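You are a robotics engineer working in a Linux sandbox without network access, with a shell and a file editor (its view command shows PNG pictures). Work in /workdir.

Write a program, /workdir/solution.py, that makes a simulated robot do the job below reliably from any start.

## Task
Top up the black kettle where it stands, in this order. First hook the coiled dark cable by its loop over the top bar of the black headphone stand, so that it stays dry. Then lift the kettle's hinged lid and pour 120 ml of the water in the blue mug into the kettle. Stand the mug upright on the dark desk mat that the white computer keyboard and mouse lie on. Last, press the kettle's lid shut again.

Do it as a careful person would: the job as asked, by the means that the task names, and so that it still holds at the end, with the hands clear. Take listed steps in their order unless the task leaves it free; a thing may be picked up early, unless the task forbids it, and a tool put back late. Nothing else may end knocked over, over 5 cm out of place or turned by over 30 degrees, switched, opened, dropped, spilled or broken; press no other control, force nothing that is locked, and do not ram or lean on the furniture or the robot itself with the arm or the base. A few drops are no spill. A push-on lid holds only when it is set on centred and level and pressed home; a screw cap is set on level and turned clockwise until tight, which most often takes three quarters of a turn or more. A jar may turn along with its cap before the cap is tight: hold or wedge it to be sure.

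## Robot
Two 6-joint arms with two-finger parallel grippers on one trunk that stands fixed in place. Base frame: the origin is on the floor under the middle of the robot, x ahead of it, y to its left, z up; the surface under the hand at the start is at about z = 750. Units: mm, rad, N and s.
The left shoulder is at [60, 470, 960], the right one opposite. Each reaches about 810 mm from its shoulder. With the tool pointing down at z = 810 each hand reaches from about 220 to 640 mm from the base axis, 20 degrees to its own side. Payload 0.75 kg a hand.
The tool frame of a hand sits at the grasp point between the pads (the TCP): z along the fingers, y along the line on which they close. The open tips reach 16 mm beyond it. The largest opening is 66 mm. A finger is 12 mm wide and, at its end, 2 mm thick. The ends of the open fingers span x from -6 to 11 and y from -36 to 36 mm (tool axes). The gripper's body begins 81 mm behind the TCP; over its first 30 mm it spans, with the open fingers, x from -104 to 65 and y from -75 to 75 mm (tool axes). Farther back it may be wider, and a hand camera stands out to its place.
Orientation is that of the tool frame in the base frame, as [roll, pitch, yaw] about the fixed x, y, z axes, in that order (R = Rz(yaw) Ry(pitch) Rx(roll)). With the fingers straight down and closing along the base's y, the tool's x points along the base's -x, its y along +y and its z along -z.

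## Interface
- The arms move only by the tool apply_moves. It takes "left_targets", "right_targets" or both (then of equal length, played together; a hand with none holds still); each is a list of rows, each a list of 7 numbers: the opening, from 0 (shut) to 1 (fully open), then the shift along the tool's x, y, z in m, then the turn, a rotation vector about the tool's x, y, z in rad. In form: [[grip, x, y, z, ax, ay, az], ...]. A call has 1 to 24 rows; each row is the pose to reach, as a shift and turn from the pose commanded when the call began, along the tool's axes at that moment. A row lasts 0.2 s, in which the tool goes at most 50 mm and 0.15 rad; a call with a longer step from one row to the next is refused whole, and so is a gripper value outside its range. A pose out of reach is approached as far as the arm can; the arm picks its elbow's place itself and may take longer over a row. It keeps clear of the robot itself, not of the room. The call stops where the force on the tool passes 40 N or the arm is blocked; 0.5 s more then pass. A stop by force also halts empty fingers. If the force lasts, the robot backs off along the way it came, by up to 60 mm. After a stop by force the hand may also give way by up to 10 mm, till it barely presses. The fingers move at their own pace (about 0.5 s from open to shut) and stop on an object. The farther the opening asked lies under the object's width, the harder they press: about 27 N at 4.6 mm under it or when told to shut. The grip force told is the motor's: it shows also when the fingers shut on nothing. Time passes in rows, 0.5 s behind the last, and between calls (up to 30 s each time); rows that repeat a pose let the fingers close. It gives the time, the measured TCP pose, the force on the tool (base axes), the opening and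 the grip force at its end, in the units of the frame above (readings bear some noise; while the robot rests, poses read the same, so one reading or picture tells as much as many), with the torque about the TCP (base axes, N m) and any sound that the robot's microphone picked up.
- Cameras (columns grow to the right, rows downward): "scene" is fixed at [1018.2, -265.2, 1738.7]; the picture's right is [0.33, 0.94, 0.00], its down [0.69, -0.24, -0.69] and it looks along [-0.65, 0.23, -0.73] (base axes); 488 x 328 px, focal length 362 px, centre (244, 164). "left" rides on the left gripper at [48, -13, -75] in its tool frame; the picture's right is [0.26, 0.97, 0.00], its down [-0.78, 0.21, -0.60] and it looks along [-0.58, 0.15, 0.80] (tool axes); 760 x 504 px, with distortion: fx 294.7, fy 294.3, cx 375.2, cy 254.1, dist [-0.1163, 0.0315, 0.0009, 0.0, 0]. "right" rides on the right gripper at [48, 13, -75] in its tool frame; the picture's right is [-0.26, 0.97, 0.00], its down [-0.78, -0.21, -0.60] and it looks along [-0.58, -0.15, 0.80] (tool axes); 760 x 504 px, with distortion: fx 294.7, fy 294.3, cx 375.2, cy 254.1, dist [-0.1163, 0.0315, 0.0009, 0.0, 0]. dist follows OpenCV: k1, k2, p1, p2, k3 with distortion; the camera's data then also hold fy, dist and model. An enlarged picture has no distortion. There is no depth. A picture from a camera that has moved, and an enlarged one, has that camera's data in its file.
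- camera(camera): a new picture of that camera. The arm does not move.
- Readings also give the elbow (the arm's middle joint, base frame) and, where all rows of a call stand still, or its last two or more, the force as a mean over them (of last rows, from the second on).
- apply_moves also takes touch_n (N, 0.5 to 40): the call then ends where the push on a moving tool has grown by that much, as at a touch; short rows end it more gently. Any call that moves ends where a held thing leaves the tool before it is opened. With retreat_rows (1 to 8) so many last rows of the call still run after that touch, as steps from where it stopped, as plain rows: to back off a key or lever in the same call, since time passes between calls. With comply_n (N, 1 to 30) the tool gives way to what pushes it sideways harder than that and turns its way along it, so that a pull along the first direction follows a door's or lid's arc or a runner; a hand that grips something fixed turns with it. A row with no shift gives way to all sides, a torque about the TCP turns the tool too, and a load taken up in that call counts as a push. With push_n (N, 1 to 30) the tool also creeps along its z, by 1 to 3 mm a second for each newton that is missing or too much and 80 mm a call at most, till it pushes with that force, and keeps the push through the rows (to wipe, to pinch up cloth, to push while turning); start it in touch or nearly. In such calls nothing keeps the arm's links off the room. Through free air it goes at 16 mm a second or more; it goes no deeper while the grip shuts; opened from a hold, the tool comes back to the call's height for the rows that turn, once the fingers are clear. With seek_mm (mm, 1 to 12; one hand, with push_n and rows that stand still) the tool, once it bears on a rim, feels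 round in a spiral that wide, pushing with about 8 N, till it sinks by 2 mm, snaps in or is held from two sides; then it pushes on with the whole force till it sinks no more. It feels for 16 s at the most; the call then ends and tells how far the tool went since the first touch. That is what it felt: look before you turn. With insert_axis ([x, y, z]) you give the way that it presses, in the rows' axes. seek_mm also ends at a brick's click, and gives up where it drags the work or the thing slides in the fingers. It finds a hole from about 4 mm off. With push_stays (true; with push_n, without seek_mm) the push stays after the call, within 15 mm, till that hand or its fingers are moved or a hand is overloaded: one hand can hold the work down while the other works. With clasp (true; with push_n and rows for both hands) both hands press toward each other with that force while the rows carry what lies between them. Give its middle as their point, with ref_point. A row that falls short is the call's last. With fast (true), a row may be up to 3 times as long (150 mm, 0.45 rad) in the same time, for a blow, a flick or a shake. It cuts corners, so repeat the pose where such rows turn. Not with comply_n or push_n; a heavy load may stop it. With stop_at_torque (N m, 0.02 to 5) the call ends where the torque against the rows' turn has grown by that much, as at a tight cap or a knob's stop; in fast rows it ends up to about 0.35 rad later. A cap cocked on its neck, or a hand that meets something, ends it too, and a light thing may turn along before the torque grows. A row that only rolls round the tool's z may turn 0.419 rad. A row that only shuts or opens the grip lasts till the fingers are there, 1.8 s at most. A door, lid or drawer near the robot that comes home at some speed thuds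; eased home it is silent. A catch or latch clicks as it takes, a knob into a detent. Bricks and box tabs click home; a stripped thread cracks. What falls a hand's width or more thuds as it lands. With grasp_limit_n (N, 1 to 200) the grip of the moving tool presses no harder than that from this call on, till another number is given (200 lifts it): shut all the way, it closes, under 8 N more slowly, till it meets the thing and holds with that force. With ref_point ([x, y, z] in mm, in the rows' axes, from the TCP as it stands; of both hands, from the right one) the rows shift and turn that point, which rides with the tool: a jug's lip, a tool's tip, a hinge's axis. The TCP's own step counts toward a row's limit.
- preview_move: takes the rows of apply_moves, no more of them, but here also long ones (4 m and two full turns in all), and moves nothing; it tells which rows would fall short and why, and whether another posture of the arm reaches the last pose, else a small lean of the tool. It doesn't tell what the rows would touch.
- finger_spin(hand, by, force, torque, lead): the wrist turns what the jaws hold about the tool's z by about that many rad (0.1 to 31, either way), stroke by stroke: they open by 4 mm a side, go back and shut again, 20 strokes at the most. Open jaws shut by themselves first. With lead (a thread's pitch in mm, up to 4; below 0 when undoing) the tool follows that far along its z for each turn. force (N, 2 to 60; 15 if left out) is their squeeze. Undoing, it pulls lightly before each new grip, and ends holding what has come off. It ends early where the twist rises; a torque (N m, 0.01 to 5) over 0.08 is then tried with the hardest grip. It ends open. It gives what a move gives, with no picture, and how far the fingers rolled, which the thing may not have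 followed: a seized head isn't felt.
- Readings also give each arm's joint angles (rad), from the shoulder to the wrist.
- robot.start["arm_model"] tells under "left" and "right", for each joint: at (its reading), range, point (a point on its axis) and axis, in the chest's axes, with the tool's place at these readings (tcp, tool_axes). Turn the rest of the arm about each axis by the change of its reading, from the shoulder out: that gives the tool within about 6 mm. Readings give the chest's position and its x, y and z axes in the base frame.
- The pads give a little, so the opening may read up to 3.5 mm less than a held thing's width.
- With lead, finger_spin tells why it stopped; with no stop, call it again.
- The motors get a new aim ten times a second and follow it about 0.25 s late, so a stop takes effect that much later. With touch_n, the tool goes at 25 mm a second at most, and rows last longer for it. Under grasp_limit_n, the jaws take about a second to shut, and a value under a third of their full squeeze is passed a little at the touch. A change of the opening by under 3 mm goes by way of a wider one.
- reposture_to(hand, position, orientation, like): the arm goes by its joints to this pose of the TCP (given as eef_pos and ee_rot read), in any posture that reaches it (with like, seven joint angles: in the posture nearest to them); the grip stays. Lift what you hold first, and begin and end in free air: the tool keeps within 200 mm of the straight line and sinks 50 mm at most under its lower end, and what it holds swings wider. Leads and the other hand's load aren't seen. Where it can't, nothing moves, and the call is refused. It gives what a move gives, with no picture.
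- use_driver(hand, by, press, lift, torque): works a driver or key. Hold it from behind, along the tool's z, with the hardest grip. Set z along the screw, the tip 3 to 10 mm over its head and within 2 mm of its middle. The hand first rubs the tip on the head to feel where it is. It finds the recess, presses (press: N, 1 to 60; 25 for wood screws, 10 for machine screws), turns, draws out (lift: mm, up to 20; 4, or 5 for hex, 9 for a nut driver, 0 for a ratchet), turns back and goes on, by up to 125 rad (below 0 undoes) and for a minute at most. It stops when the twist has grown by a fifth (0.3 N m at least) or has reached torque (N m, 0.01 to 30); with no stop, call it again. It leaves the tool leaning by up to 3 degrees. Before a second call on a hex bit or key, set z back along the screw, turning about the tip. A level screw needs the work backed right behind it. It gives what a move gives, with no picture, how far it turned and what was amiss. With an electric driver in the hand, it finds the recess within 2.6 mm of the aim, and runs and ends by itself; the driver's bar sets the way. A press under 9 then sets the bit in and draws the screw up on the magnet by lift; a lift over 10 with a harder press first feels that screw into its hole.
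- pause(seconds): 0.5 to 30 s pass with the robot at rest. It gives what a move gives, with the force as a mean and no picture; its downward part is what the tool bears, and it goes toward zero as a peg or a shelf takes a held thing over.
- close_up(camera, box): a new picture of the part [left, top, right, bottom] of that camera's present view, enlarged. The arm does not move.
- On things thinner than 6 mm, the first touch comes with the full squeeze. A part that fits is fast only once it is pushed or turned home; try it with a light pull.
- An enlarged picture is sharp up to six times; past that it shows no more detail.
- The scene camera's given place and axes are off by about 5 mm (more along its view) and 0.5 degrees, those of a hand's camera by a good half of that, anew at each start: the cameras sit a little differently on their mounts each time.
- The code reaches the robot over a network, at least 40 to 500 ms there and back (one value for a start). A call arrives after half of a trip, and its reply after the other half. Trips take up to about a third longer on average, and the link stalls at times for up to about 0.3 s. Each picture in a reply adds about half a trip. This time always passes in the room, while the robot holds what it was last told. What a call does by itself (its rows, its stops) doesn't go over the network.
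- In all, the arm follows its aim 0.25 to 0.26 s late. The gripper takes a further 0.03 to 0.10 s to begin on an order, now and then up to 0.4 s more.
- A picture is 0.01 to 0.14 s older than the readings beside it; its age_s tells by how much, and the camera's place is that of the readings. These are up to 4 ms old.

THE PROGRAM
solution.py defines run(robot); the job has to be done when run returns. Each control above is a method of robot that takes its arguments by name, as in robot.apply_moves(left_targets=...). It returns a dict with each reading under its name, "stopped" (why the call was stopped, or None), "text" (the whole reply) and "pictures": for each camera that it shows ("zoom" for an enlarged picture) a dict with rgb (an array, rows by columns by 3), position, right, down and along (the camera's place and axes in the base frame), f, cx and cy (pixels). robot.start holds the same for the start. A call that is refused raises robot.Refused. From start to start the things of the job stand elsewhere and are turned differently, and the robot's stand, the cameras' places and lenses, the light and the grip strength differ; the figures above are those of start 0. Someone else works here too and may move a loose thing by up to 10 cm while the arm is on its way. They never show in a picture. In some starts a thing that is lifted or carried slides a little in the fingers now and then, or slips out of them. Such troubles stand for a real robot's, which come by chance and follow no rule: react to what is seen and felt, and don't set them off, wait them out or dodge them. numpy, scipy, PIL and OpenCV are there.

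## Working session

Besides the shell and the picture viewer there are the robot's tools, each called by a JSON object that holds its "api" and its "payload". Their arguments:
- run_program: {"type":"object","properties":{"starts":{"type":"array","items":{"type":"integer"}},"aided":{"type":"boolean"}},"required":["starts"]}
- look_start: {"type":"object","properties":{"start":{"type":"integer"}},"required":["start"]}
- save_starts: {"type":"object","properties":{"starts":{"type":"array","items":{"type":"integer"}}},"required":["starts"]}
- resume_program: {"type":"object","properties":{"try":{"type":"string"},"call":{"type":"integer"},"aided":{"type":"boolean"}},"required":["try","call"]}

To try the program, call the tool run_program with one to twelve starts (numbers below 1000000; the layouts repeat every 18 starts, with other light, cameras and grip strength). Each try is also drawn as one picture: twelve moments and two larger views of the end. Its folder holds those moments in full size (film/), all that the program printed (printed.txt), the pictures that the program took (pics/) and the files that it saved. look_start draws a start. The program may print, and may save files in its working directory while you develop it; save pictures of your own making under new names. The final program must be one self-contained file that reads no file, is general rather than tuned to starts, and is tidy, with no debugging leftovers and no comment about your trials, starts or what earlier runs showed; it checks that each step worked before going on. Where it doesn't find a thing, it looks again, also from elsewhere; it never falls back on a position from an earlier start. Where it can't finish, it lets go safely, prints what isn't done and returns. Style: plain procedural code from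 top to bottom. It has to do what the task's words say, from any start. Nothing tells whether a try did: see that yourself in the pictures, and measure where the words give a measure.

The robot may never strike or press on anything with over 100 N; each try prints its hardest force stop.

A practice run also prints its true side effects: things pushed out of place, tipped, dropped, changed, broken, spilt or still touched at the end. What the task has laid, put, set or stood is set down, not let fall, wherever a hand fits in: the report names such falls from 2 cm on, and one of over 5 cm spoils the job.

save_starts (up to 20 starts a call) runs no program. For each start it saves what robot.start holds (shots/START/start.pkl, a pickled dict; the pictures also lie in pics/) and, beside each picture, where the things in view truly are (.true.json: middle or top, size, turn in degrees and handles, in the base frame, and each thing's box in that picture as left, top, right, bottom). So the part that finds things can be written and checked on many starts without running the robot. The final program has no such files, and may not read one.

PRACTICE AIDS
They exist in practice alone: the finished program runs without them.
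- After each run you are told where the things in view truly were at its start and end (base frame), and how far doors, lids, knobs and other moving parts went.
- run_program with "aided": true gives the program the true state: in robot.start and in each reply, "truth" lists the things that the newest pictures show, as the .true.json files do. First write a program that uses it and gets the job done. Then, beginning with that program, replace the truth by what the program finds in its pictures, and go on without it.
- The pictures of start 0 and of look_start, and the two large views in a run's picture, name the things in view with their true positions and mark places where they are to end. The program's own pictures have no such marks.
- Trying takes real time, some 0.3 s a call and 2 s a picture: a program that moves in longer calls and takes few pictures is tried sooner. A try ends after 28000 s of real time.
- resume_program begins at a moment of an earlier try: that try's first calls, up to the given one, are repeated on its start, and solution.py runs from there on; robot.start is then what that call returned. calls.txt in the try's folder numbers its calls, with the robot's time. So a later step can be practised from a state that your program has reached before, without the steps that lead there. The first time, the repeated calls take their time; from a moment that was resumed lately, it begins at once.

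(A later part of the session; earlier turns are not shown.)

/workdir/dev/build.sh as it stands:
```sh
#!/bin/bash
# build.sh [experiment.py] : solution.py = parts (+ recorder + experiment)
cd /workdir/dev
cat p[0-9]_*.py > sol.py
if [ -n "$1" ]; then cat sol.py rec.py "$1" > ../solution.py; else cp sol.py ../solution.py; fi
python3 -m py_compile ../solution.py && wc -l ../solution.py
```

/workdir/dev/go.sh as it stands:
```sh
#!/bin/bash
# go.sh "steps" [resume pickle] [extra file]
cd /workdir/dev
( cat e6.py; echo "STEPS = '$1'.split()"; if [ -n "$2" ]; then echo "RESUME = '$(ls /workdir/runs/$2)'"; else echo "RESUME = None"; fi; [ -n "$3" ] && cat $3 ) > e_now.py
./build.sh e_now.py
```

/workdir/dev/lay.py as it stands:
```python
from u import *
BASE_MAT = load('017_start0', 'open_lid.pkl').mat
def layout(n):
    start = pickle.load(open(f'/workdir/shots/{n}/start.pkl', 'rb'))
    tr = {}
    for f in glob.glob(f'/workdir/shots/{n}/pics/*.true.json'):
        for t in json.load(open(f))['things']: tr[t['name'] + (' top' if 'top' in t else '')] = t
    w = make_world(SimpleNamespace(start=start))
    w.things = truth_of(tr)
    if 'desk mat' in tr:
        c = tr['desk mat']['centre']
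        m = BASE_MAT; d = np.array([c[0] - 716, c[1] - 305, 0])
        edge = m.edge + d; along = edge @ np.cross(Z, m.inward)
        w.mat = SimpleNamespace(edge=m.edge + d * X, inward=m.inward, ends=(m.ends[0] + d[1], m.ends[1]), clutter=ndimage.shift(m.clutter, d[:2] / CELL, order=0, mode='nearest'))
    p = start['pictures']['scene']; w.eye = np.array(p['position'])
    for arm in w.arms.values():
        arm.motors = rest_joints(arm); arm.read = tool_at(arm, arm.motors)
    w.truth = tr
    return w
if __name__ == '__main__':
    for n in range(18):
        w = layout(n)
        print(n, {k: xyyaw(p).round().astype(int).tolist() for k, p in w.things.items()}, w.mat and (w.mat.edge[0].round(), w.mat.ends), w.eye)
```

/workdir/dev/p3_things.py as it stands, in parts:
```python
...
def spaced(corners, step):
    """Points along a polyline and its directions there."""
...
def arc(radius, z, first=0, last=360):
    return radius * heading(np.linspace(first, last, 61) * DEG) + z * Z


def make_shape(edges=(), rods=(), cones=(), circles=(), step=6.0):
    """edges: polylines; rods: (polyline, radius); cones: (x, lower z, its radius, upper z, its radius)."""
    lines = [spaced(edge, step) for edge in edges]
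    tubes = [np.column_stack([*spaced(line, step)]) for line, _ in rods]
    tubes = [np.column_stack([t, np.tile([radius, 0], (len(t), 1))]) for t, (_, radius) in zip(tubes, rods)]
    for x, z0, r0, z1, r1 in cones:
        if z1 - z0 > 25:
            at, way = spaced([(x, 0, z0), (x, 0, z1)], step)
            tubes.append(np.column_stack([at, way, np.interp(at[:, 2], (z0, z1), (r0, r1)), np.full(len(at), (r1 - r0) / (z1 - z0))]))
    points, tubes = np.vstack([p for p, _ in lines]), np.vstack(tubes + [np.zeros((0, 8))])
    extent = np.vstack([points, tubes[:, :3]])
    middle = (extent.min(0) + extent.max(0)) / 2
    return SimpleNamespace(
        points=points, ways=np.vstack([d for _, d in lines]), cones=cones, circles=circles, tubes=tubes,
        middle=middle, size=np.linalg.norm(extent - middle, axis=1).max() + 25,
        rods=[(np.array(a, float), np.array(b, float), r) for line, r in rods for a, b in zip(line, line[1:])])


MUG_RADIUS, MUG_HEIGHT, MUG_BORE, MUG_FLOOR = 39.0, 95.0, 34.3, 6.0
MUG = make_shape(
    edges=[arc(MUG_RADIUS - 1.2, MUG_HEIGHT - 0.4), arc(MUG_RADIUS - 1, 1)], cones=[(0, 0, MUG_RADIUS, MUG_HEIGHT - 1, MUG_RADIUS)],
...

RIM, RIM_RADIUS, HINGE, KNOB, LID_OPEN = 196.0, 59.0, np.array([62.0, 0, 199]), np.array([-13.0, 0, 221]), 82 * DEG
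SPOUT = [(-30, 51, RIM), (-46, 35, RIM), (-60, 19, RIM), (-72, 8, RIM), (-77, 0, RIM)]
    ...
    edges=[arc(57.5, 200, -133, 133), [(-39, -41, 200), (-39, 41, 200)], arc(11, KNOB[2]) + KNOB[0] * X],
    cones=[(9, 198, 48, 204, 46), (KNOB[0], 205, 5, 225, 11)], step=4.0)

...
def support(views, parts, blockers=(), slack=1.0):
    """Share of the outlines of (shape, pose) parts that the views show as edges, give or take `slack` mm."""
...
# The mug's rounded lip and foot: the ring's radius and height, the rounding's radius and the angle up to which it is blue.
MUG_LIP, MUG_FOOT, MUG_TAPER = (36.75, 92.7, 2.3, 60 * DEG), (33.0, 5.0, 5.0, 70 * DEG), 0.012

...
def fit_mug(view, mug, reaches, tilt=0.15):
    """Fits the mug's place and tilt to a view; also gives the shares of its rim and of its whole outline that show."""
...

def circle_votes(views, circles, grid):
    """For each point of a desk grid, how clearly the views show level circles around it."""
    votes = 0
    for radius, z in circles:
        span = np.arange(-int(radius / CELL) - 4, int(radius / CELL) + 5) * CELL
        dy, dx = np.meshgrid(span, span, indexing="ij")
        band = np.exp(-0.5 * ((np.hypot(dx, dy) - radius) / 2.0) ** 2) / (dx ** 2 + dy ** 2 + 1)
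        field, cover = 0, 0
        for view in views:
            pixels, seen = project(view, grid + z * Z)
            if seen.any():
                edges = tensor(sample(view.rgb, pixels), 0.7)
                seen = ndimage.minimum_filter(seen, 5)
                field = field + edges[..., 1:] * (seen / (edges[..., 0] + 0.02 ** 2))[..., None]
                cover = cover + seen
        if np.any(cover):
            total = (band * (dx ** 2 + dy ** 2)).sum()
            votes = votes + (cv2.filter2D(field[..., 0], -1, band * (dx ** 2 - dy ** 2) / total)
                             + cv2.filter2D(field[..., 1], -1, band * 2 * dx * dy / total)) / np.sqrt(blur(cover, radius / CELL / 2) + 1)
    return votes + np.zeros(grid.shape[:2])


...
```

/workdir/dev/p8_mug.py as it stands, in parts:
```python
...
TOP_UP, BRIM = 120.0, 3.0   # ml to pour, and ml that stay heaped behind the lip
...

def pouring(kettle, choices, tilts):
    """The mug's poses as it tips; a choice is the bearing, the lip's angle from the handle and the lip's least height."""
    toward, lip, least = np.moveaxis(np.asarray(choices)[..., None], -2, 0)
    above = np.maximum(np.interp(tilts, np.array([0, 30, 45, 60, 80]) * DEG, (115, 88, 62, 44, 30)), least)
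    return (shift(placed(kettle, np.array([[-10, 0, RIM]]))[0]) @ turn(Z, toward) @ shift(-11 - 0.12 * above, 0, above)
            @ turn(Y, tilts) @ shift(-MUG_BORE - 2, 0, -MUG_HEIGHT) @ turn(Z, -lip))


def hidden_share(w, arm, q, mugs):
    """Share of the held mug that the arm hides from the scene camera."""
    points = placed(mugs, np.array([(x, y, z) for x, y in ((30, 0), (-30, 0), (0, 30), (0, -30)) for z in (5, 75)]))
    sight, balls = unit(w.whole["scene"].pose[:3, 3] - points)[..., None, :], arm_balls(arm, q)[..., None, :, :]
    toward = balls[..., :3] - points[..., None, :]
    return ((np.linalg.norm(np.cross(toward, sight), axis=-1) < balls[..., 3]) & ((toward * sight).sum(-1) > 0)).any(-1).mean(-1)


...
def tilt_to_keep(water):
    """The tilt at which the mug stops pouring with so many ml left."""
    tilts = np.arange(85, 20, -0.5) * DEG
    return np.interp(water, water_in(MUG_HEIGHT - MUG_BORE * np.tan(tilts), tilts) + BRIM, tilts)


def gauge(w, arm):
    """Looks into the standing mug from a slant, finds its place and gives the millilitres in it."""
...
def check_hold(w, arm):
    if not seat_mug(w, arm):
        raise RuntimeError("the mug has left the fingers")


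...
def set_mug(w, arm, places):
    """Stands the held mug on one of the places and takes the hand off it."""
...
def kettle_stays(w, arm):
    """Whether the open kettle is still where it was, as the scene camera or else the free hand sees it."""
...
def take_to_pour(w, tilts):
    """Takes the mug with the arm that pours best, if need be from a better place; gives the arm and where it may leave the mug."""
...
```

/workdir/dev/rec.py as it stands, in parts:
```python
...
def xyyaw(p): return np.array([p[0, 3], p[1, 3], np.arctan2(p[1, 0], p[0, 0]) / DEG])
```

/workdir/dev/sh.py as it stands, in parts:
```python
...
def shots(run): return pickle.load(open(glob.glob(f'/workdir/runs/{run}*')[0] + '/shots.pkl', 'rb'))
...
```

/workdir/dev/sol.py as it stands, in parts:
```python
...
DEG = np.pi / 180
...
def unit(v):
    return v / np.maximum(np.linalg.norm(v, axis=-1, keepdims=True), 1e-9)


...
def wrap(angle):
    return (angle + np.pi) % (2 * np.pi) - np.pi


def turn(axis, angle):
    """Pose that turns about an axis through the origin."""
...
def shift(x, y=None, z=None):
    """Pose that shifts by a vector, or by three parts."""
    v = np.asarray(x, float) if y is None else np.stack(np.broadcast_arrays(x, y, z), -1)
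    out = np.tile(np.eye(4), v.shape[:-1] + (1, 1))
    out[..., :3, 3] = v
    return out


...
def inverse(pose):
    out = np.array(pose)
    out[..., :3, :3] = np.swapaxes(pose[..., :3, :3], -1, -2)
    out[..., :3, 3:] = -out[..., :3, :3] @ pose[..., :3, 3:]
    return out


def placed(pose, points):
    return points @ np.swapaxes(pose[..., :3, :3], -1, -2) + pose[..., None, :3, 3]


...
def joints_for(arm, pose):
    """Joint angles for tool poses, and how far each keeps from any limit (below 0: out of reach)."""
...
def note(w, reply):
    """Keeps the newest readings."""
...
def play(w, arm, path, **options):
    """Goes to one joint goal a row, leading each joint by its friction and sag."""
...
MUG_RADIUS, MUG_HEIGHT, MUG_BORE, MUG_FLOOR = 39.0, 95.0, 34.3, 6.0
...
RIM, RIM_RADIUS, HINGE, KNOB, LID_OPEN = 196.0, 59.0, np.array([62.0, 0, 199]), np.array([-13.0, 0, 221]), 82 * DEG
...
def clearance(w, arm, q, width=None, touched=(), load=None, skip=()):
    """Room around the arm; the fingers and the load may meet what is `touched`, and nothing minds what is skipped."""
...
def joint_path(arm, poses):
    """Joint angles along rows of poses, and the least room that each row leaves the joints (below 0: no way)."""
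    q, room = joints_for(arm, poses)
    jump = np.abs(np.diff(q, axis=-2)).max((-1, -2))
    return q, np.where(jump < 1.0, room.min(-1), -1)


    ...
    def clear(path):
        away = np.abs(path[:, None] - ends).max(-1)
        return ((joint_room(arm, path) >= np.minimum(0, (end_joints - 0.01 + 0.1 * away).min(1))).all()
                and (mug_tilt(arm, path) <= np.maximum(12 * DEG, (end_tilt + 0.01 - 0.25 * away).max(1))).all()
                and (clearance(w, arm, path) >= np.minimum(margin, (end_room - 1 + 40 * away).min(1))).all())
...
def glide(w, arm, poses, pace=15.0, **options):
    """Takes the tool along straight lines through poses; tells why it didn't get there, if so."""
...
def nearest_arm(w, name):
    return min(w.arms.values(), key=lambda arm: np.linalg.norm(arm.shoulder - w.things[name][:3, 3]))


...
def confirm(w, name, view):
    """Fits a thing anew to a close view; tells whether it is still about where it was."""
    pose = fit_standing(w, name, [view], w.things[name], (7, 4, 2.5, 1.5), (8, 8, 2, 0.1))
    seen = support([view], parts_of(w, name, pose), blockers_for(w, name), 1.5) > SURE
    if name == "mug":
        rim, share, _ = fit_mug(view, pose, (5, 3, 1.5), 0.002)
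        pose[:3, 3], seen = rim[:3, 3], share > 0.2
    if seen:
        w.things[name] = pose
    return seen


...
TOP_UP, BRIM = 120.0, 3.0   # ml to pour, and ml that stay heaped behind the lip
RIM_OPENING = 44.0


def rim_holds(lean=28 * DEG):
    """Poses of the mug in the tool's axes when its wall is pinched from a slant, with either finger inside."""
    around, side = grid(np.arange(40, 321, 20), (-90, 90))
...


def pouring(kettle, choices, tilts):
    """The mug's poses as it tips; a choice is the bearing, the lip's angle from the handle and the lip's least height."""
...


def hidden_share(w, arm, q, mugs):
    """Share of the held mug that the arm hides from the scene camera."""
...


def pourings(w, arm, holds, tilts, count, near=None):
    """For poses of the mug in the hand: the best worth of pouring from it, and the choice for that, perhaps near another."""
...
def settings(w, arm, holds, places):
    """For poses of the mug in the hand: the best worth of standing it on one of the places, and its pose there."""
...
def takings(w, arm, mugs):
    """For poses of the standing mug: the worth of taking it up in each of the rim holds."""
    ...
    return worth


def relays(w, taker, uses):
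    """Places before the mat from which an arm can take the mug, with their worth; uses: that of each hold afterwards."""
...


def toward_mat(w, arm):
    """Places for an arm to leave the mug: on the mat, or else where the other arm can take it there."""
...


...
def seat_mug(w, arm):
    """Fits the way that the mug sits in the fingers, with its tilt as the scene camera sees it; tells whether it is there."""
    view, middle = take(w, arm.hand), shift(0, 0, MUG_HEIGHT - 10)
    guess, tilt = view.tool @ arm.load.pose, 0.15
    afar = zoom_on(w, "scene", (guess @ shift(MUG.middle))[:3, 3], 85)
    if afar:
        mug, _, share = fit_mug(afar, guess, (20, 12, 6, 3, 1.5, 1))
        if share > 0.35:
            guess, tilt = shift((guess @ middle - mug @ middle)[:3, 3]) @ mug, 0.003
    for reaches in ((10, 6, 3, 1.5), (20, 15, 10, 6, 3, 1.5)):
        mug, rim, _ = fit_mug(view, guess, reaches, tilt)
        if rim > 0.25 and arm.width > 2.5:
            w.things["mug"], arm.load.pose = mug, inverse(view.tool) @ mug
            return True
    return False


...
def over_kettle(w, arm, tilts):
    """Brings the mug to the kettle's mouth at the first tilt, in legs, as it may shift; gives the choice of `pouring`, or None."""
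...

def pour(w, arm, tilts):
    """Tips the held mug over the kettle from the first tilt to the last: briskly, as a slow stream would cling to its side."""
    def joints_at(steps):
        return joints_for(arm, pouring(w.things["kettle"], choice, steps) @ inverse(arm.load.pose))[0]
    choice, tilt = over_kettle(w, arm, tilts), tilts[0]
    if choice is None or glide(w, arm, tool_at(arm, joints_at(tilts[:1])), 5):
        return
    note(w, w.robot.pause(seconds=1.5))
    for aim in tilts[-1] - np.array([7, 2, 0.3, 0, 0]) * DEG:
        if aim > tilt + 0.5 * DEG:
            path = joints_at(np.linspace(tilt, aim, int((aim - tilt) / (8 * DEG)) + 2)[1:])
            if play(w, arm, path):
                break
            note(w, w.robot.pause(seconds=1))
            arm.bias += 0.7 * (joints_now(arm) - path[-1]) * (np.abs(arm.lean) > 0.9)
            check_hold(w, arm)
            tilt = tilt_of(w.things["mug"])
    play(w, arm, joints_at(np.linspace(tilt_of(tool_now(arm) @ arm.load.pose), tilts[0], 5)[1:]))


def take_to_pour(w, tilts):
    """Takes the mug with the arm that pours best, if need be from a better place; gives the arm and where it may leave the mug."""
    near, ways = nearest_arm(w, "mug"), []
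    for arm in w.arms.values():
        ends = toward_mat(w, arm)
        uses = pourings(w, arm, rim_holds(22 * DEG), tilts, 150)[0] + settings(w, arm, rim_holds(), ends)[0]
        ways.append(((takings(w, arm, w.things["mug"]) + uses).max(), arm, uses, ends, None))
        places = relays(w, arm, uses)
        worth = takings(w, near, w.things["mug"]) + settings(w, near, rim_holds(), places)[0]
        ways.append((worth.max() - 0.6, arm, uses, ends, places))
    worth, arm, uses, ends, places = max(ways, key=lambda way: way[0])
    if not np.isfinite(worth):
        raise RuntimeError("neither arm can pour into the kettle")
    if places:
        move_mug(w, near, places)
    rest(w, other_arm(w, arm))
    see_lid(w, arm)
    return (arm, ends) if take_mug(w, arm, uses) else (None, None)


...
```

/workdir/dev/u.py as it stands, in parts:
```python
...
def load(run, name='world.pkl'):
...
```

```bash
cd /workdir/dev; python3 - <<'E'
s = open('p3_things.py').read()
s = s.replace("(33.0, 5.0, 5.0, 70 * DEG)", "(32.5, 5.5, 5.5, 86 * DEG)")
s = s.replace('''def make_shape(edges=(), rods=(), cones=(), circles=(), step=6.0):
    """edges: polylines; rods: (polyline, radius); cones: (x, lower z, its radius, upper z, its radius)."""
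    lines = [spaced(edge, step) for edge in edges]
''','''def make_shape(edges=(), rods=(), cones=(), circles=(), guards=(), step=6.0):
    """edges: polylines; rods: (polyline, radius); cones: (x, lower z, its radius, upper z, its radius);
    circles: (radius, z) to search by; guards: rods that only serve for keeping clear."""
    lines = [spaced(edge, step) for edge in edges] + [np.zeros((2, 0, 3))]
''')
s = s.replace("for line, r in rods for a, b in zip(line, line[1:])])", "for line, r in (*rods, *guards) for a, b in zip(line, line[1:])])")
old = s[s.index("MUG = make_shape("):s.index("RIM, RIM_RADIUS")]
new = '''EAR = [([(41, y, 76), (50, y, 80), (60, y, 76), (68, y, 66), (71, y, 54), (68, y, 40), (60, y, 27), (50, y, 20), (41, y, 16)], 4)
       for y in (-3, 3)]
HANDLE = make_shape(rods=EAR, step=4.0)
MUG = make_shape(
    edges=[arc(MUG_RADIUS - 1.2, MUG_HEIGHT - 0.4), arc(MUG_RADIUS - 1, 1)], cones=[(0, 0, MUG_RADIUS, MUG_HEIGHT - 1, MUG_RADIUS)],
    rods=EAR, circles=[(MUG_RADIUS - 1.2, MUG_HEIGHT)], step=4.0)

'''
s = s.replace(old,new)
s = s.replace('''    cones=[(9, 198, 48, 204, 46), (KNOB[0], 205, 5, 225, 11)], step=4.0)''','''    cones=[(7, 188, 44, 204, 48), (KNOB[0], 205, 5, 225, 11)], step=4.0,
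    guards=[([*arc(53, 198, -133, 133)[::10], (-36, -39, 198)], 7)])''')
s = s.replace('''def circle_votes(''','''def by_handle(views, mug):
    """The mug's pose, turned about its axis to where the views show its handle, if they do."""
    poses = mug @ turn(Z, np.arange(-30, 31, 2) * DEG)
    worth = [support(views, [(HANDLE, pose)], [(MUG, mug)]) for pose in poses]
    return poses[np.argmax(worth)] if max(worth) > 0.25 else mug


def circle_votes(''')
open('p3_things.py','w').write(s)
E
./build.sh
cat > t50.py <<'E'
from sh import *
for run in ('020','019','018'):
    S = shots(run)
    L = pickle.load(open(glob.glob(f'/workdir/runs/{run}*')[0] + '/log.pkl', 'rb'))
    for k,v in enumerate(S):
        t = [t for t in L[v.call][2].get('truth',[]) if t['name']=='mug']
        if not t or k+1>=len(S): continue
        t=t[0]; v.cache={}
        held = [h for h in v.loads if v.loads[h] and v.loads[h][0]=='mug']
        if v.camera=='scene' and v.f>1300 and held:
            m=fit_mug(v,S[k-1].tool @ v.loads[held[0]][1],(20,12,6,3,1.5,1))[0]
        elif v.camera!='scene':
            g = v.tool @ v.loads[held[0]][1] if held else v.things['mug']
            m,rim,_=fit_mug(v,g,(10,6,3,1.5))
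            if rim<0.25: continue
        else: continue
        t0=time.time()
        A=np.arange(-30,31,2); worth=np.array([support([v],[(HANDLE,m@turn(Z,a*DEG))],[(MUG,m)]) for a in A])
        m2=m@turn(Z,A[worth.argmax()]*DEG)
        hd=np.array(t['handles'][0])-t['centre']; 
        def err(m):
            l=hd@m[:3,:3]; return np.arctan2(l[1],l[0])/DEG
        print(run,v.call,v.camera,round(v.f),'held' if held else '', 'err before %.0f after %.0f'%(err(m),err(m2)),'worth %.2f median %.2f'%(worth.max(),np.median(worth)), '%.2fs'%(time.time()-t0))
E
python3 t50.py
```

```text
1814 ../solution.py
020 2 left 295  err before 1 after 1 worth 0.23 median 0.04 0.07s
020 3 left 521  err before 1 after 1 worth 0.22 median 0.02 0.06s
020 8 left 295  err before 1 after 1 worth 0.29 median 0.08 0.06s
020 10 left 295  err before 1 after -1 worth 0.19 median 0.03 0.08s
020 14 left 295 held err before 5 after -1 worth 0.17 median 0.02 0.05s
020 15 scene 2289 held err before 5 after -1 worth 0.42 median 0.12 0.03s
020 17 left 295 held err before 5 after -1 worth 0.17 median 0.02 0.07s
020 18 scene 2232 held err before 5 after -1 worth 0.44 median 0.15 0.03s
020 22 left 295 held err before 11 after -5 worth 0.17 median 0.09 0.06s
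020 23 scene 1631 held err before 15 after 1 worth 0.45 median 0.21 0.03s
020 28 left 295 held err before 16 after -0 worth 0.21 median 0.08 0.06s
020 29 scene 1671 held err before 16 after -2 worth 0.61 median 0.50 0.03s
020 35 left 295 held err before 16 after 0 worth 0.24 median 0.12 0.06s
020 36 scene 1650 held err before 16 after -8 worth 0.66 median 0.48 0.03s
020 39 left 295 held err before 16 after -6 worth 0.28 median 0.12 0.07s
020 40 scene 1635 held err before 16 after -8 worth 0.66 median 0.42 0.04s
020 43 left 295 held err before 16 after -4 worth 0.25 median 0.11 0.08s
020 44 scene 1625 held err before 16 after -6 worth 0.66 median 0.34 0.04s
020 49 left 295 held err before 17 after -5 worth 0.20 median 0.09 0.09s
020 50 scene 1896 held err before 17 after -1 worth 0.32 median 0.10 0.04s
020 52 left 295 held err before 17 after -5 worth 0.19 median 0.09 0.09s
020 53 scene 1966 held err before 17 after -1 worth 0.32 median 0.08 0.05s
020 58 left 295  err before 17 after 1 worth 0.23 median 0.08 0.09s
020 59 left 744  err before 19 after 1 worth 0.24 median 0.03 0.07sTraceback (most recent call last):
  File "/workdir/dev/t50.py", line 3, in <module>
    S = shots(run)
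  File "/workdir/dev/sh.py", line 4, in shots
    def shots(run): return pickle.load(open(glob.glob(f'/workdir/runs/{run}*')[0] + '/shots.pkl', 'rb'))
                                       ~~~~^^^^^^^^^^^^^^^^^^^^^^^^^^^^^^^^^^^^^^^^^^^^^^^^^^^^^^^^^^^^
FileNotFoundError: [Errno 2] No such file or directory: '/workdir/runs/019_start17/shots.pkl'
```

```bash
cd /workdir/dev; python3 - <<'E'
s = open('p3_things.py').read()
old = s[s.index("def by_handle("):s.index("def circle_votes(")]
new = '''def by_handle(view, mug):
    """The mug's pose, turned about its axis to where a view shows its handle, if it does."""
    angles = np.arange(-30, 31, 2) * DEG
    worth = np.array([support([view], [(HANDLE, pose)], [(MUG, mug)]) for pose in mug @ turn(Z, angles)]) - 0.1 * angles ** 2
    return mug @ turn(Z, angles[worth.argmax()]) if worth.max() > np.median(worth) + 0.09 else mug


'''
s = s.replace(old,new)
open('p3_things.py','w').write(s)
s = open('p5_look.py').read()
s = s.replace('''        pose[:3, 3], seen = rim[:3, 3], share > 0.2
''','''        pose[:3, 3], seen = rim[:3, 3], share > 0.2
        pose = by_handle(view, pose)
''')
open('p5_look.py','w').write(s)
s = open('p8_mug.py').read()
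s = s.replace('''            guess, tilt = shift((guess @ middle - mug @ middle)[:3, 3]) @ mug, 0.003''','''            guess, tilt = shift((guess @ middle - mug @ middle)[:3, 3]) @ by_handle(afar, mug), 0.003''')
s = s.replace('''            w.things["mug"], arm.load.pose = mug, inverse(view.tool) @ mug
''','''            w.things["mug"] = by_handle(view, mug)
            arm.load.pose = inverse(view.tool) @ w.things["mug"]
''')
old = s[s.index("def pour(w, arm, tilts)"):s.index("def take_to_pour")]
new = '''def pour(w, arm, tilts):
    """Tips the held mug over the kettle and back in one sweep, as a stream that dies away would cling to its side."""
    choice, peak = over_kettle(w, arm, tilts), tilts[-1] + OVERSHOOT
    if choice is not None:
        sweep = np.r_[tilts[0], np.arange(peak, tilts[0], -TIP_STEP)[::-1], np.arange(peak, tilts[0], -BACK_STEP), tilts[0]]
        tools = pouring(w.things["kettle"], choice, sweep) @ inverse(arm.load.pose)
        if not glide(w, arm, tools[0], 5):
            note(w, w.robot.pause(seconds=1.5))
            play(w, arm, joints_for(arm, tools[1:])[0])


'''
s = s.replace(old,new)
s = s.replace('''RIM_OPENING = 44.0
''','''RIM_OPENING = 44.0
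TIP_STEP, BACK_STEP, OVERSHOOT = 3 * DEG, 6 * DEG, 2 * DEG   # a row's turn as the mug tips and comes back, and the lead for the water's lag
''')
open('p8_mug.py','w').write(s)
E
./build.sh
cat > t41.py <<'E'
from lay import *
import sol
TILTS = np.linspace(42, 73, 5) * DEG
def prep(n):
    w = layout(n); w.lid = LID_OPEN; w.whole['scene'] = SimpleNamespace(pose=shift(w.eye)); del w.things['cable']
    return w
def describe(w, arm, k, lean=22):
    hold = rim_holds(lean * DEG)[k]
    (v,), (c,) = pourings(w, arm, hold[None], TILTS, 400)
    if not np.isfinite(v): return 'none'
    tool = inverse(hold); mugs = pouring(w.things['kettle'], c, TILTS)
    q, room = joint_path(arm, mugs @ tool); load = SimpleNamespace(name='mug', pose=hold)
    aside = wrap(c[1] - np.arctan2(tool[1, 3], tool[0, 3]) - np.pi)
    return f"v {v:.2f} side {np.sign(hold[1,3]):.0f} tow {c[0]/DEG:.0f} aside {aside/DEG:.0f} least {c[2]:.0f} bend {(q[:,2].min()-arm.crank)/DEG:.0f} pitch {q[:,4].min()/DEG:.0f} room {room/DEG:.0f} clr {clearance(w, arm, q, 14, touched=['kettle'], load=load).min():.0f} hid {hidden_share(w, arm, q[-2], mugs[-2]):.2f}"
if __name__ == '__main__':
  for n in map(int, sys.argv[1:]):
    w = prep(n); t0 = time.time()
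    near, ways = nearest_arm(w, "mug"), []
    for arm in w.arms.values():
        ends = toward_mat(w, arm)
        p = pourings(w, arm, rim_holds(22 * DEG), TILTS, 150)[0]; s = settings(w, arm, rim_holds(), ends)
        uses = p + s[0]
        d = takings(w, arm, w.things["mug"]) + uses
        ways.append((d.max(), arm.hand, 'direct', d.argmax(), s[1][d.argmax()][:2, 3].round()))
        places = relays(w, arm, uses)
        s2 = settings(w, near, rim_holds(), places)
        worth = takings(w, near, w.things["mug"]) + s2[0]
        at = s2[1][worth.argmax()]
        k = (takings(w, arm, at) + uses).argmax() if np.isfinite(worth.max()) else 0
        ways.append((worth.max() - 0.6, arm.hand, at[:2, 3].round(), k, s[1][k][:2, 3].round()))
    best = max(ways, key=lambda x: x[0])
    print(n, xyyaw(w.things['kettle']).round(), [round(float(x[0]), 1) for x in ways], best[1], best[2], '->', best[4], describe(w, w.arms[best[1]], best[3]), '| 15deg:', describe(w, w.arms[best[1]], best[3], 15)[:7], f'{time.time() - t0:.0f}s', flush=True)
E
(python3 t41.py 0 1 2 3 4 5 6 7 8 > a.out &  python3 t41.py 9 10 11 12 13 14 15 16 17 > b.out; wait; cat a.out b.out)
```

```text
1808 ../solution.py
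0 [434. -72. 104.] [-inf, -inf, -inf, -2.4] right [310.  62.] -> [311.  92.] v -0.76 side -1 tow 176 aside 36 least 30 bend 78 pitch 31 room 15 clr 17 hid 0.00 | 15deg: v -0.98 15s
1 [420. -90. -90.] [-inf, -inf, -inf, -2.3] right [287.  12.] -> [317.  41.] v -0.91 side 1 tow 232 aside -12 least 105 bend 52 pitch 27 room 10 clr 22 hid 0.00 | 15deg: v -1.07 17s
2 [365. -36. -64.] [-1.0, -1.6, -inf, -3.3] left direct -> [650. 429.] v -0.99 side 1 tow 216 aside -24 least 30 bend 50 pitch 79 room 8 clr 17 hid 0.00 | 15deg: v -1.98 16s
3 [381. -22.  -2.] [-0.9, -1.5, -inf, -4.5] left direct -> [650. 479.] v -0.90 side -1 tow 72 aside 36 least 30 bend 67 pitch 33 room 10 clr 18 hid 0.00 | 15deg: v -1.14 16s
4 [420. -40. -90.] [-0.9, -1.5, -inf, -3.1] left direct -> [599. 329.] v -0.92 side 1 tow 192 aside -36 least 30 bend 51 pitch 53 room 9 clr 19 hid 0.00 | 15deg: v -1.99 15s
5 [415.   6. 177.] [-2.5, -3.1, -inf, -5.4] left direct -> [650. 409.] v -2.53 side 1 tow 128 aside -48 least 105 bend 48 pitch 24 room 6 clr 16 hid 0.75 | 15deg: v -3.83 12s
6 [ 375.   10. -169.] [-0.7, -1.3, -inf, -5.6] left direct -> [601. 579.] v -0.74 side 1 tow 120 aside -24 least 55 bend 50 pitch 37 room 8 clr 23 hid 0.12 | 15deg: v -1.18 15s
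7 [443.   1. 174.] [-3.1, -3.7, -inf, -5.5] left direct -> [650. 409.] v -3.07 side 1 tow 136 aside -48 least 105 bend 42 pitch 17 room 2 clr 11 hid 0.00 | 15deg: none 12s
8 [470. -40. -90.] [-2.2, -2.8, -inf, -4.1] left direct -> [650. 479.] v -2.17 side 1 tow 184 aside -48 least 30 bend 44 pitch 44 room 3 clr 13 hid 0.00 | 15deg: none 13s
9 [370.  41. -79.] [-0.4, -1.0, -inf, -4.9] left direct -> [601. 589.] v -0.39 side 1 tow 216 aside -12 least 80 bend 69 pitch 69 room 14 clr 26 hid 0.00 | 15deg: v -0.59 18s
10 [352. -31. 159.] [-2.5, -3.1, -inf, -4.8] left direct -> [601. 569.] v -2.53 side 1 tow 120 aside -48 least 105 bend 48 pitch 25 room 7 clr 12 hid 0.50 | 15deg: v -3.94 17s
11 [ 339. -104. -122.] [-1.2, -1.8, -1.7, -1.8] left direct -> [600. 459.] v -1.17 side 1 tow 160 aside -48 least 30 bend 52 pitch 30 room 10 clr 17 hid 0.00 | 15deg: v -2.63 16s
12 [307. -60.  45.] [-1.3, -1.9, -inf, -1.8] left direct -> [601. 579.] v -1.27 side -1 tow 112 aside 36 least 30 bend 51 pitch 25 room 9 clr 13 hid 0.00 | 15deg: v -2.14 18s
13 [352.   9. -20.] [-0.5, -1.1, -inf, -inf] left direct -> [650. 409.] v -0.47 side -1 tow 48 aside 24 least 55 bend 73 pitch 54 room 20 clr 21 hid 0.00 | 15deg: v -0.77 16s
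14 [ 393.   36. -172.] [-0.7, -1.3, -inf, -5.2] left direct -> [601. 589.] v -0.70 side 1 tow 120 aside -24 least 55 bend 52 pitch 40 room 10 clr 21 hid 0.00 | 15deg: v -1.18 16s
15 [420.  10. -90.] [-0.5, -1.1, -inf, -3.5] left direct -> [600. 439.] v -0.45 side 1 tow 200 aside -24 least 55 bend 62 pitch 54 room 13 clr 23 hid 0.00 | 15deg: v -0.84 17s
16 [ 365.   72. -167.] [-0.3, -1.7, -inf, -inf] left direct -> [601. 589.] v -0.29 side 1 tow 128 aside 0 least 80 bend 59 pitch 33 room 15 clr 30 hid 0.00 | 15deg: v -0.44 15s
17 [354. -54. 106.] [-2.8, -3.4, -inf, -3.9] left direct -> [600. 389.] v -2.77 side 1 tow 192 aside -36 least 105 bend 43 pitch 64 room 3 clr 11 hid 0.00 | 15deg: none 13s
```

```bash
cd /workdir/dev; python3 - <<'E'
s = open('p8_mug.py').read()
old = s[s.index("def pouring(kettle"):s.index("def hidden_share")]
new = '''def pouring(w, arm, choices, tilts):
    """The mug's poses as it tips; a choice is the bearing, the lip's angle from the handle and the lip's least height.
    To spare the arm's reach, the lip stays nearer to the shoulder until the water runs."""
    toward, lip, least = np.moveaxis(np.asarray(choices)[..., None], -2, 0)
    above = np.maximum(np.interp(tilts, np.array([30, 45, 60, 80]) * DEG, (88, 62, 44, 30)), least)
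    mouth = placed(w.things["kettle"], np.array([[-10, 0, RIM]]))[0]
    nearer = np.interp(tilts - tilts[0], np.array([0, 8, 16]) * DEG, (35, 15, 6))[:, None] * unit((arm.shoulder - mouth) * [1, 1, 0])
    return (shift(mouth + nearer) @ turn(Z, toward) @ shift(-11 - 0.12 * above, 0, above)
            @ turn(Y, tilts) @ shift(-MUG_BORE - 2, 0, -MUG_HEIGHT) @ turn(Z, -lip))


'''
s = s.replace(old,new)
s = s.replace('pouring(w.things["kettle"], ', 'pouring(w, arm, ')
open('p8_mug.py','w').write(s)
E
./build.sh; sed -i "s/pouring(w.things\['kettle'\], c/pouring(w, arm, c/" t41.py
(python3 t41.py 0 1 2 3 4 5 6 7 8 > a.out &  python3 t41.py 9 10 11 12 13 14 15 16 17 > b.out; wait; cat a.out b.out)
```

```text
1811 ../solution.py
0 [434. -72. 104.] [-inf, -inf, -inf, -2.1] right [310.  62.] -> [311.  92.] v -0.42 side -1 tow 176 aside -24 least 80 bend 62 pitch 35 room 18 clr 27 hid 0.00 | 15deg: v -0.64 15s
1 [420. -90. -90.] [-1.2, -1.8, -inf, -2.0] left direct -> [600. 459.] v -1.23 side 1 tow 192 aside -36 least 30 bend 45 pitch 57 room 4 clr 23 hid 0.00 | 15deg: v -2.41 17s
2 [365. -36. -64.] [-0.4, -1.0, -inf, -3.4] left direct -> [650. 429.] v -0.38 side 1 tow 216 aside -24 least 30 bend 55 pitch 76 room 12 clr 23 hid 0.00 | 15deg: v -0.79 18s
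3 [381. -22.  -2.] [-0.7, -1.3, -inf, -4.4] left direct -> [650. 479.] v -0.74 side -1 tow 64 aside 36 least 105 bend 69 pitch 44 room 15 clr 29 hid 0.00 | 15deg: v -0.87 18s
4 [420. -40. -90.] [-0.3, -0.9, -inf, -2.7] left direct -> [601. 569.] v -0.33 side 1 tow 200 aside -24 least 55 bend 56 pitch 58 room 14 clr 26 hid 0.00 | 15deg: v -0.71 20s
5 [415.   6. 177.] [-1.9, -2.4, -inf, -4.5] left direct -> [651. 589.] v -1.77 side 1 tow 184 aside 12 least 105 bend 45 pitch 41 room 4 clr 17 hid 0.00 | 15deg: v -2.24 17s
6 [ 375.   10. -169.] [-0.7, -1.3, -inf, -5.0] left direct -> [601. 579.] v -0.66 side 1 tow 128 aside -12 least 80 bend 59 pitch 29 room 15 clr 19 hid 0.12 | 15deg: v -1.04 17s
7 [443.   1. 174.] [-2.1, -2.7, -inf, -4.5] left direct -> [650. 409.] v -2.06 side 1 tow 128 aside -48 least 105 bend 52 pitch 26 room 10 clr 11 hid 0.00 | 15deg: v -2.67 15s
8 [470. -40. -90.] [-0.7, -1.3, -inf, -3.3] left direct -> [650. 419.] v -0.65 side 1 tow 192 aside -36 least 30 bend 53 pitch 49 room 11 clr 23 hid 0.00 | 15deg: v -1.79 15s
9 [370.  41. -79.] [-0.3, -0.9, -inf, -4.2] left direct -> [601. 589.] v -0.27 side 1 tow 208 aside -24 least 55 bend 82 pitch 61 room 30 clr 27 hid 0.00 | 15deg: v -0.37 17s
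10 [352. -31. 159.] [-1.7, -2.3, -inf, -5.1] left direct -> [601. 569.] v -1.75 side 1 tow 176 aside 12 least 105 bend 46 pitch 41 room 5 clr 17 hid 0.25 | 15deg: v -2.23 18s
11 [ 339. -104. -122.] [-1.0, -1.6, -1.8, -1.8] left direct -> [600. 459.] v -0.95 side 1 tow 160 aside -48 least 80 bend 62 pitch 31 room 16 clr 21 hid 0.00 | 15deg: v -1.57 17s
12 [307. -60.  45.] [-0.9, -1.5, -inf, -1.8] left direct -> [601. 579.] v -0.92 side -1 tow 112 aside 24 least 80 bend 55 pitch 27 room 13 clr 17 hid 0.00 | 15deg: v -1.48 20s
13 [352.   9. -20.] [-0.3, -0.9, -inf, -inf] left direct -> [650. 409.] v -0.32 side -1 tow 48 aside 24 least 55 bend 81 pitch 53 room 23 clr 25 hid 0.00 | 15deg: v -0.54 19s
14 [ 393.   36. -172.] [-0.7, -1.3, -inf, -4.1] left direct -> [600. 469.] v -0.68 side 1 tow 128 aside -12 least 80 bend 60 pitch 33 room 17 clr 19 hid 0.00 | 15deg: v -0.94 18s
15 [420.  10. -90.] [-0.3, -0.9, -inf, -3.7] left direct -> [600. 439.] v -0.30 side 1 tow 200 aside -24 least 55 bend 71 pitch 52 room 17 clr 26 hid 0.00 | 15deg: v -0.69 19s
16 [ 365.   72. -167.] [-0.6, -2.2, -inf, -4.2] left direct -> [601. 589.] v -0.62 side 1 tow 176 aside 24 least 105 bend 67 pitch 34 room 20 clr 28 hid 0.00 | 15deg: v -0.66 15s
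17 [354. -54. 106.] [-2.9, -3.5, -inf, -3.8] left direct -> [601. 569.] v -2.91 side -1 tow 80 aside 0 least 105 bend 42 pitch 19 room 2 clr 9 hid 0.00 | 15deg: none 14s
```

```bash
cd /workdir/dev; cat > t51.py <<'E'
from t41 import *
def mk(sp, near):
    def pouring(w, arm, choices, tilts):
        toward, lip, least = np.moveaxis(np.asarray(choices)[..., None], -2, 0)
        above = np.maximum(np.interp(tilts, np.array([30, 45, 60, 80]) * DEG, (88, 62, 44, 30)), least)
        mouth = placed(w.things["kettle"], np.array([[-sp, 0, RIM]]))[0]
        nearer = np.interp(tilts - tilts[0], np.array([0, 8, 16]) * DEG, near)[:, None] * unit((arm.shoulder - mouth) * [1, 1, 0])
        return (shift(mouth + nearer) @ turn(Z, toward) @ shift(-11 - 0.12 * above, 0, above)
                @ turn(Y, tilts) @ shift(-MUG_BORE - 2, 0, -MUG_HEIGHT) @ turn(Z, -lip))
    return pouring
import t41
for n in map(int, sys.argv[1:]):
    w = prep(n); arm = w.arms['left']
    tk = takings(w, arm, w.things['mug'])
    for sp, near in [(10,(35,15,6)), (10,(30,10,-5)), (20,(35,15,6)), (20,(45,20,6)), (20,(35,15,0))]:
        sol.pouring = t41.pouring = mk(sp, near)
        p = pourings(w, arm, rim_holds(22 * DEG), TILTS, 150)[0] + tk
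        print(n, sp, near, round(p.max(),2), describe(w, arm, p.argmax()), '|', describe(w, arm, p.argmax(), 15)[:7], flush=True)
E
(python3 t51.py 17 5 > a.out &  python3 t51.py 7 10 > b.out; wait; cat a.out b.out)
```

```text
17 10 (35, 15, 6) -2.91 v -2.91 side -1 tow 80 aside 0 least 105 bend 42 pitch 19 room 2 clr 9 hid 0.00 | none
17 10 (30, 10, -5) -2.51 v -2.51 side -1 tow 48 aside 36 least 105 bend 51 pitch 60 room 9 clr 8 hid 0.00 | v -2.56
17 20 (35, 15, 6) -2.65 v -2.65 side -1 tow 48 aside 36 least 105 bend 51 pitch 60 room 9 clr 7 hid 0.00 | v -2.84
17 20 (45, 20, 6) -2.56 v -2.56 side -1 tow 80 aside 0 least 105 bend 42 pitch 19 room 1 clr 12 hid 0.00 | v -2.59
17 20 (35, 15, 0) -2.3 v -2.30 side -1 tow 120 aside 48 least 105 bend 49 pitch 25 room 8 clr 11 hid 0.00 | v -2.36
5 10 (35, 15, 6) -1.84 v -1.77 side 1 tow 184 aside 12 least 105 bend 45 pitch 41 room 4 clr 17 hid 0.00 | v -2.24
5 10 (30, 10, -5) -1.7 v -1.70 side 1 tow 136 aside -24 least 105 bend 50 pitch 21 room 7 clr 21 hid 0.62 | v -2.03
5 20 (35, 15, 6) -1.56 v -1.56 side 1 tow 136 aside -24 least 105 bend 49 pitch 22 room 7 clr 23 hid 0.62 | v -2.25
5 20 (45, 20, 6) -1.53 v -1.53 side 1 tow 136 aside -24 least 105 bend 53 pitch 22 room 8 clr 23 hid 0.62 | v -1.77
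5 20 (35, 15, 0) -1.47 v -1.47 side 1 tow 136 aside -24 least 105 bend 49 pitch 22 room 7 clr 26 hid 0.62 | v -2.21
7 10 (35, 15, 6) -2.06 v -2.06 side 1 tow 128 aside -48 least 105 bend 52 pitch 26 room 10 clr 11 hid 0.00 | v -2.67
7 10 (30, 10, -5) -1.7 v -1.70 side 1 tow 128 aside -48 least 105 bend 50 pitch 26 room 8 clr 18 hid 0.00 | v -2.35
7 20 (35, 15, 6) -1.73 v -1.73 side 1 tow 128 aside -48 least 105 bend 48 pitch 27 room 7 clr 19 hid 0.00 | v -2.43
7 20 (45, 20, 6) -1.46 v -1.46 side 1 tow 128 aside -48 least 105 bend 52 pitch 27 room 10 clr 19 hid 0.00 | v -1.89
7 20 (35, 15, 0) -1.58 v -1.58 side 1 tow 128 aside -48 least 105 bend 48 pitch 27 room 7 clr 22 hid 0.00 | v -2.24
10 10 (35, 15, 6) -1.75 v -1.75 side 1 tow 176 aside 12 least 105 bend 46 pitch 41 room 5 clr 17 hid 0.25 | v -2.23
10 10 (30, 10, -5) -1.7 v -1.70 side 1 tow 120 aside -36 least 105 bend 53 pitch 28 room 11 clr 18 hid 0.62 | v -2.41
10 20 (35, 15, 6) -1.72 v -1.72 side 1 tow 120 aside -36 least 105 bend 52 pitch 29 room 10 clr 19 hid 0.62 | v -2.37
10 20 (45, 20, 6) -1.55 v -1.55 side 1 tow 120 aside -36 least 105 bend 55 pitch 29 room 13 clr 19 hid 0.62 | v -2.10
10 20 (35, 15, 0) -1.57 v -1.57 side 1 tow 120 aside -48 least 105 bend 58 pitch 26 room 12 clr 20 hid 0.50 | v -2.61
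```

```bash
cd /workdir/dev; sed -i 's/np.array(\[\[-10, 0, RIM\]\])/np.array([[-17, 0, RIM]])/; s/(35, 15, 6))/(40, 16, 2))/' p8_mug.py
cat > x2.py <<'E'
def ready(w):
    full = gauge(w, nearest_arm(w, "mug"))
    tilts = np.linspace(min(tilt_to_keep(full) - 6 * DEG, 42 * DEG), tilt_to_keep(full - TOP_UP) + OVERSHOOT, 5)
    arm, ends = take_to_pour(w, tilts)
    choice = over_kettle(w, arm, tilts)
    glide(w, arm, pouring(w, arm, choice, tilts)[0] @ inverse(arm.load.pose), 5)
    note(w, w.robot.pause(seconds=1.5))
    w.x = (full, tilts, arm.hand, ends, choice)
def sweep(w):
    full, tilts, hand, ends, choice = w.x; arm = w.arms[hand]
    peak = tilt_to_keep(full - TOP_UP) + OVER
    sweep = np.r_[tilts[0], np.arange(peak, tilts[0], -TIP)[::-1], [peak] * HOLD, np.arange(peak, tilts[0], -BACK)[1:], tilts[0]]
    print('sweep', sweep / DEG)
    tools = pouring(w, arm, choice, sweep) @ inverse(arm.load.pose)
    t0 = w.robot.last['time']
    print(play(w, arm, joints_for(arm, tools[1:])[0]), 'took', w.robot.last['time'] - t0)
    check_hold(w, arm); kettle_stays(w, arm)
    set_mug(w, arm, ends)
    print('poured', full - gauge(w, arm))
OVER, TIP, HOLD, BACK = 2 * DEG, 3 * DEG, 1, 6 * DEG
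E
./go.sh "ready sweep" "017_start7/open_lid.pkl" x2.py
```

```text
1935 ../solution.py
```

{"api": "resume_program", "payload": {"try": "017_start7", "call": 86, "aided": true}}

```text
start 7: the program ran to its end; ended at 328 s after 57 calls; force stops 0; side effects: none; picture: runs/021_start7/film.png
truly, at the start (base frame, mm): coiled cable middle [337.0, -213.0, 757.0], turned -49.0 degrees; headphone stand top [473.0, -252.0, 1021.0], turned -90.0 degrees; kettle lid middle [440.0, 0.0, 949.0], turned to -0.0 degrees (shut 0.0, open 82.0); mug middle [332.0, 223.0, 797.0], turned 0.0 degrees; kettle middle [412.0, 4.0, 848.0], turned 174.0 degrees; desk mat middle [716.0, 355.0, 751.0], turned -91.0 degrees; headphone stand middle [485.0, -251.0, 891.0], turned -90.0 degrees; kettle switch middle [399.0, 102.0, 772.0], turned to -0.0 degrees (shut 0.0, open 14.0)
truly, at the end (base frame, mm): coiled cable middle [474.0, -249.0, 978.0], turned 113.0 degrees; headphone stand top [473.0, -252.0, 1021.0], turned -90.0 degrees; kettle lid middle [390.0, 6.0, 1006.0], turned to 81.9 degrees (shut 0.0, open 82.0); mug middle [634.0, 456.0, 800.0], turned -156.0 degrees; kettle middle [412.0, 4.0, 848.0], turned 174.0 degrees; desk mat middle [716.0, 355.0, 751.0], turned -91.0 degrees; space key middle [760.0, 444.0, 759.0], slid to -0.0 (shut 0.0, open 2.0); alt key middle [761.0, 516.0, 759.0], slid to -0.0 (shut 0.0, open 2.0); b key middle [779.0, 455.0, 760.0], slid to -0.0 (shut 0.0, open 2.0); n key middle [779.0, 436.0, 760.0], slid to -0.0 (shut 0.0, open 2.0); v key middle [779.0, 474.0, 760.0], slid to -0.0 (shut 0.0, open 2.0); right alt key middle [759.0, 371.0, 759.0], slid to -0.0 (shut 0.0, open 2.0); m key middle [778.0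, 418.0, 760.0], slid to -0.0 (shut 0.0, open 2.0); c key middle [779.0, 492.0, 760.0], slid to -0.0 (shut 0.0, open 2.0); fn key middle [761.0, 541.0, 759.0], slid to -0.0 (shut 0.0, open 2.0); comma key middle [778.0, 399.0, 760.0], slid to -0.0 (shut 0.0, open 2.0)
truly, parts that move: kettle lid turns from 0 (shut) to 82 (open) degrees: -0 at the start, -0 to 82 on the way, 81.9 at the end; kettle switch turns from 0 (shut) to 14 (open) degrees: -0 at the start, -0 to -0 on the way, 0 at the end; number pad comma key slides from 0 (shut) to 2 (open) mm: -0 at the start, -0 to -0 on the way, -0 at the end; number pad point key slides from 0 (shut) to 2 (open) mm: -0 at the start, -0 to -0 on the way, -0 at the end; mouse button slides from 0 (shut) to 1 (open) mm: -0 at the start, -0 to -0 on the way, -0 at the end; number pad ok key slides from 0 (shut) to 2 (open) mm: -0 at the start, -0 to -0 on the way, -0 at the end; number pad three key slides from 0 (shut) to 2 (open) mm: -0 at the start, -0 to -0 on the way, -0 at the end; number pad zero key slides from 0 (shut) to 2 (open) mm: -0 at the start, -0 to -0 on the way, -0 at the end
poured 88.13154862695093
```

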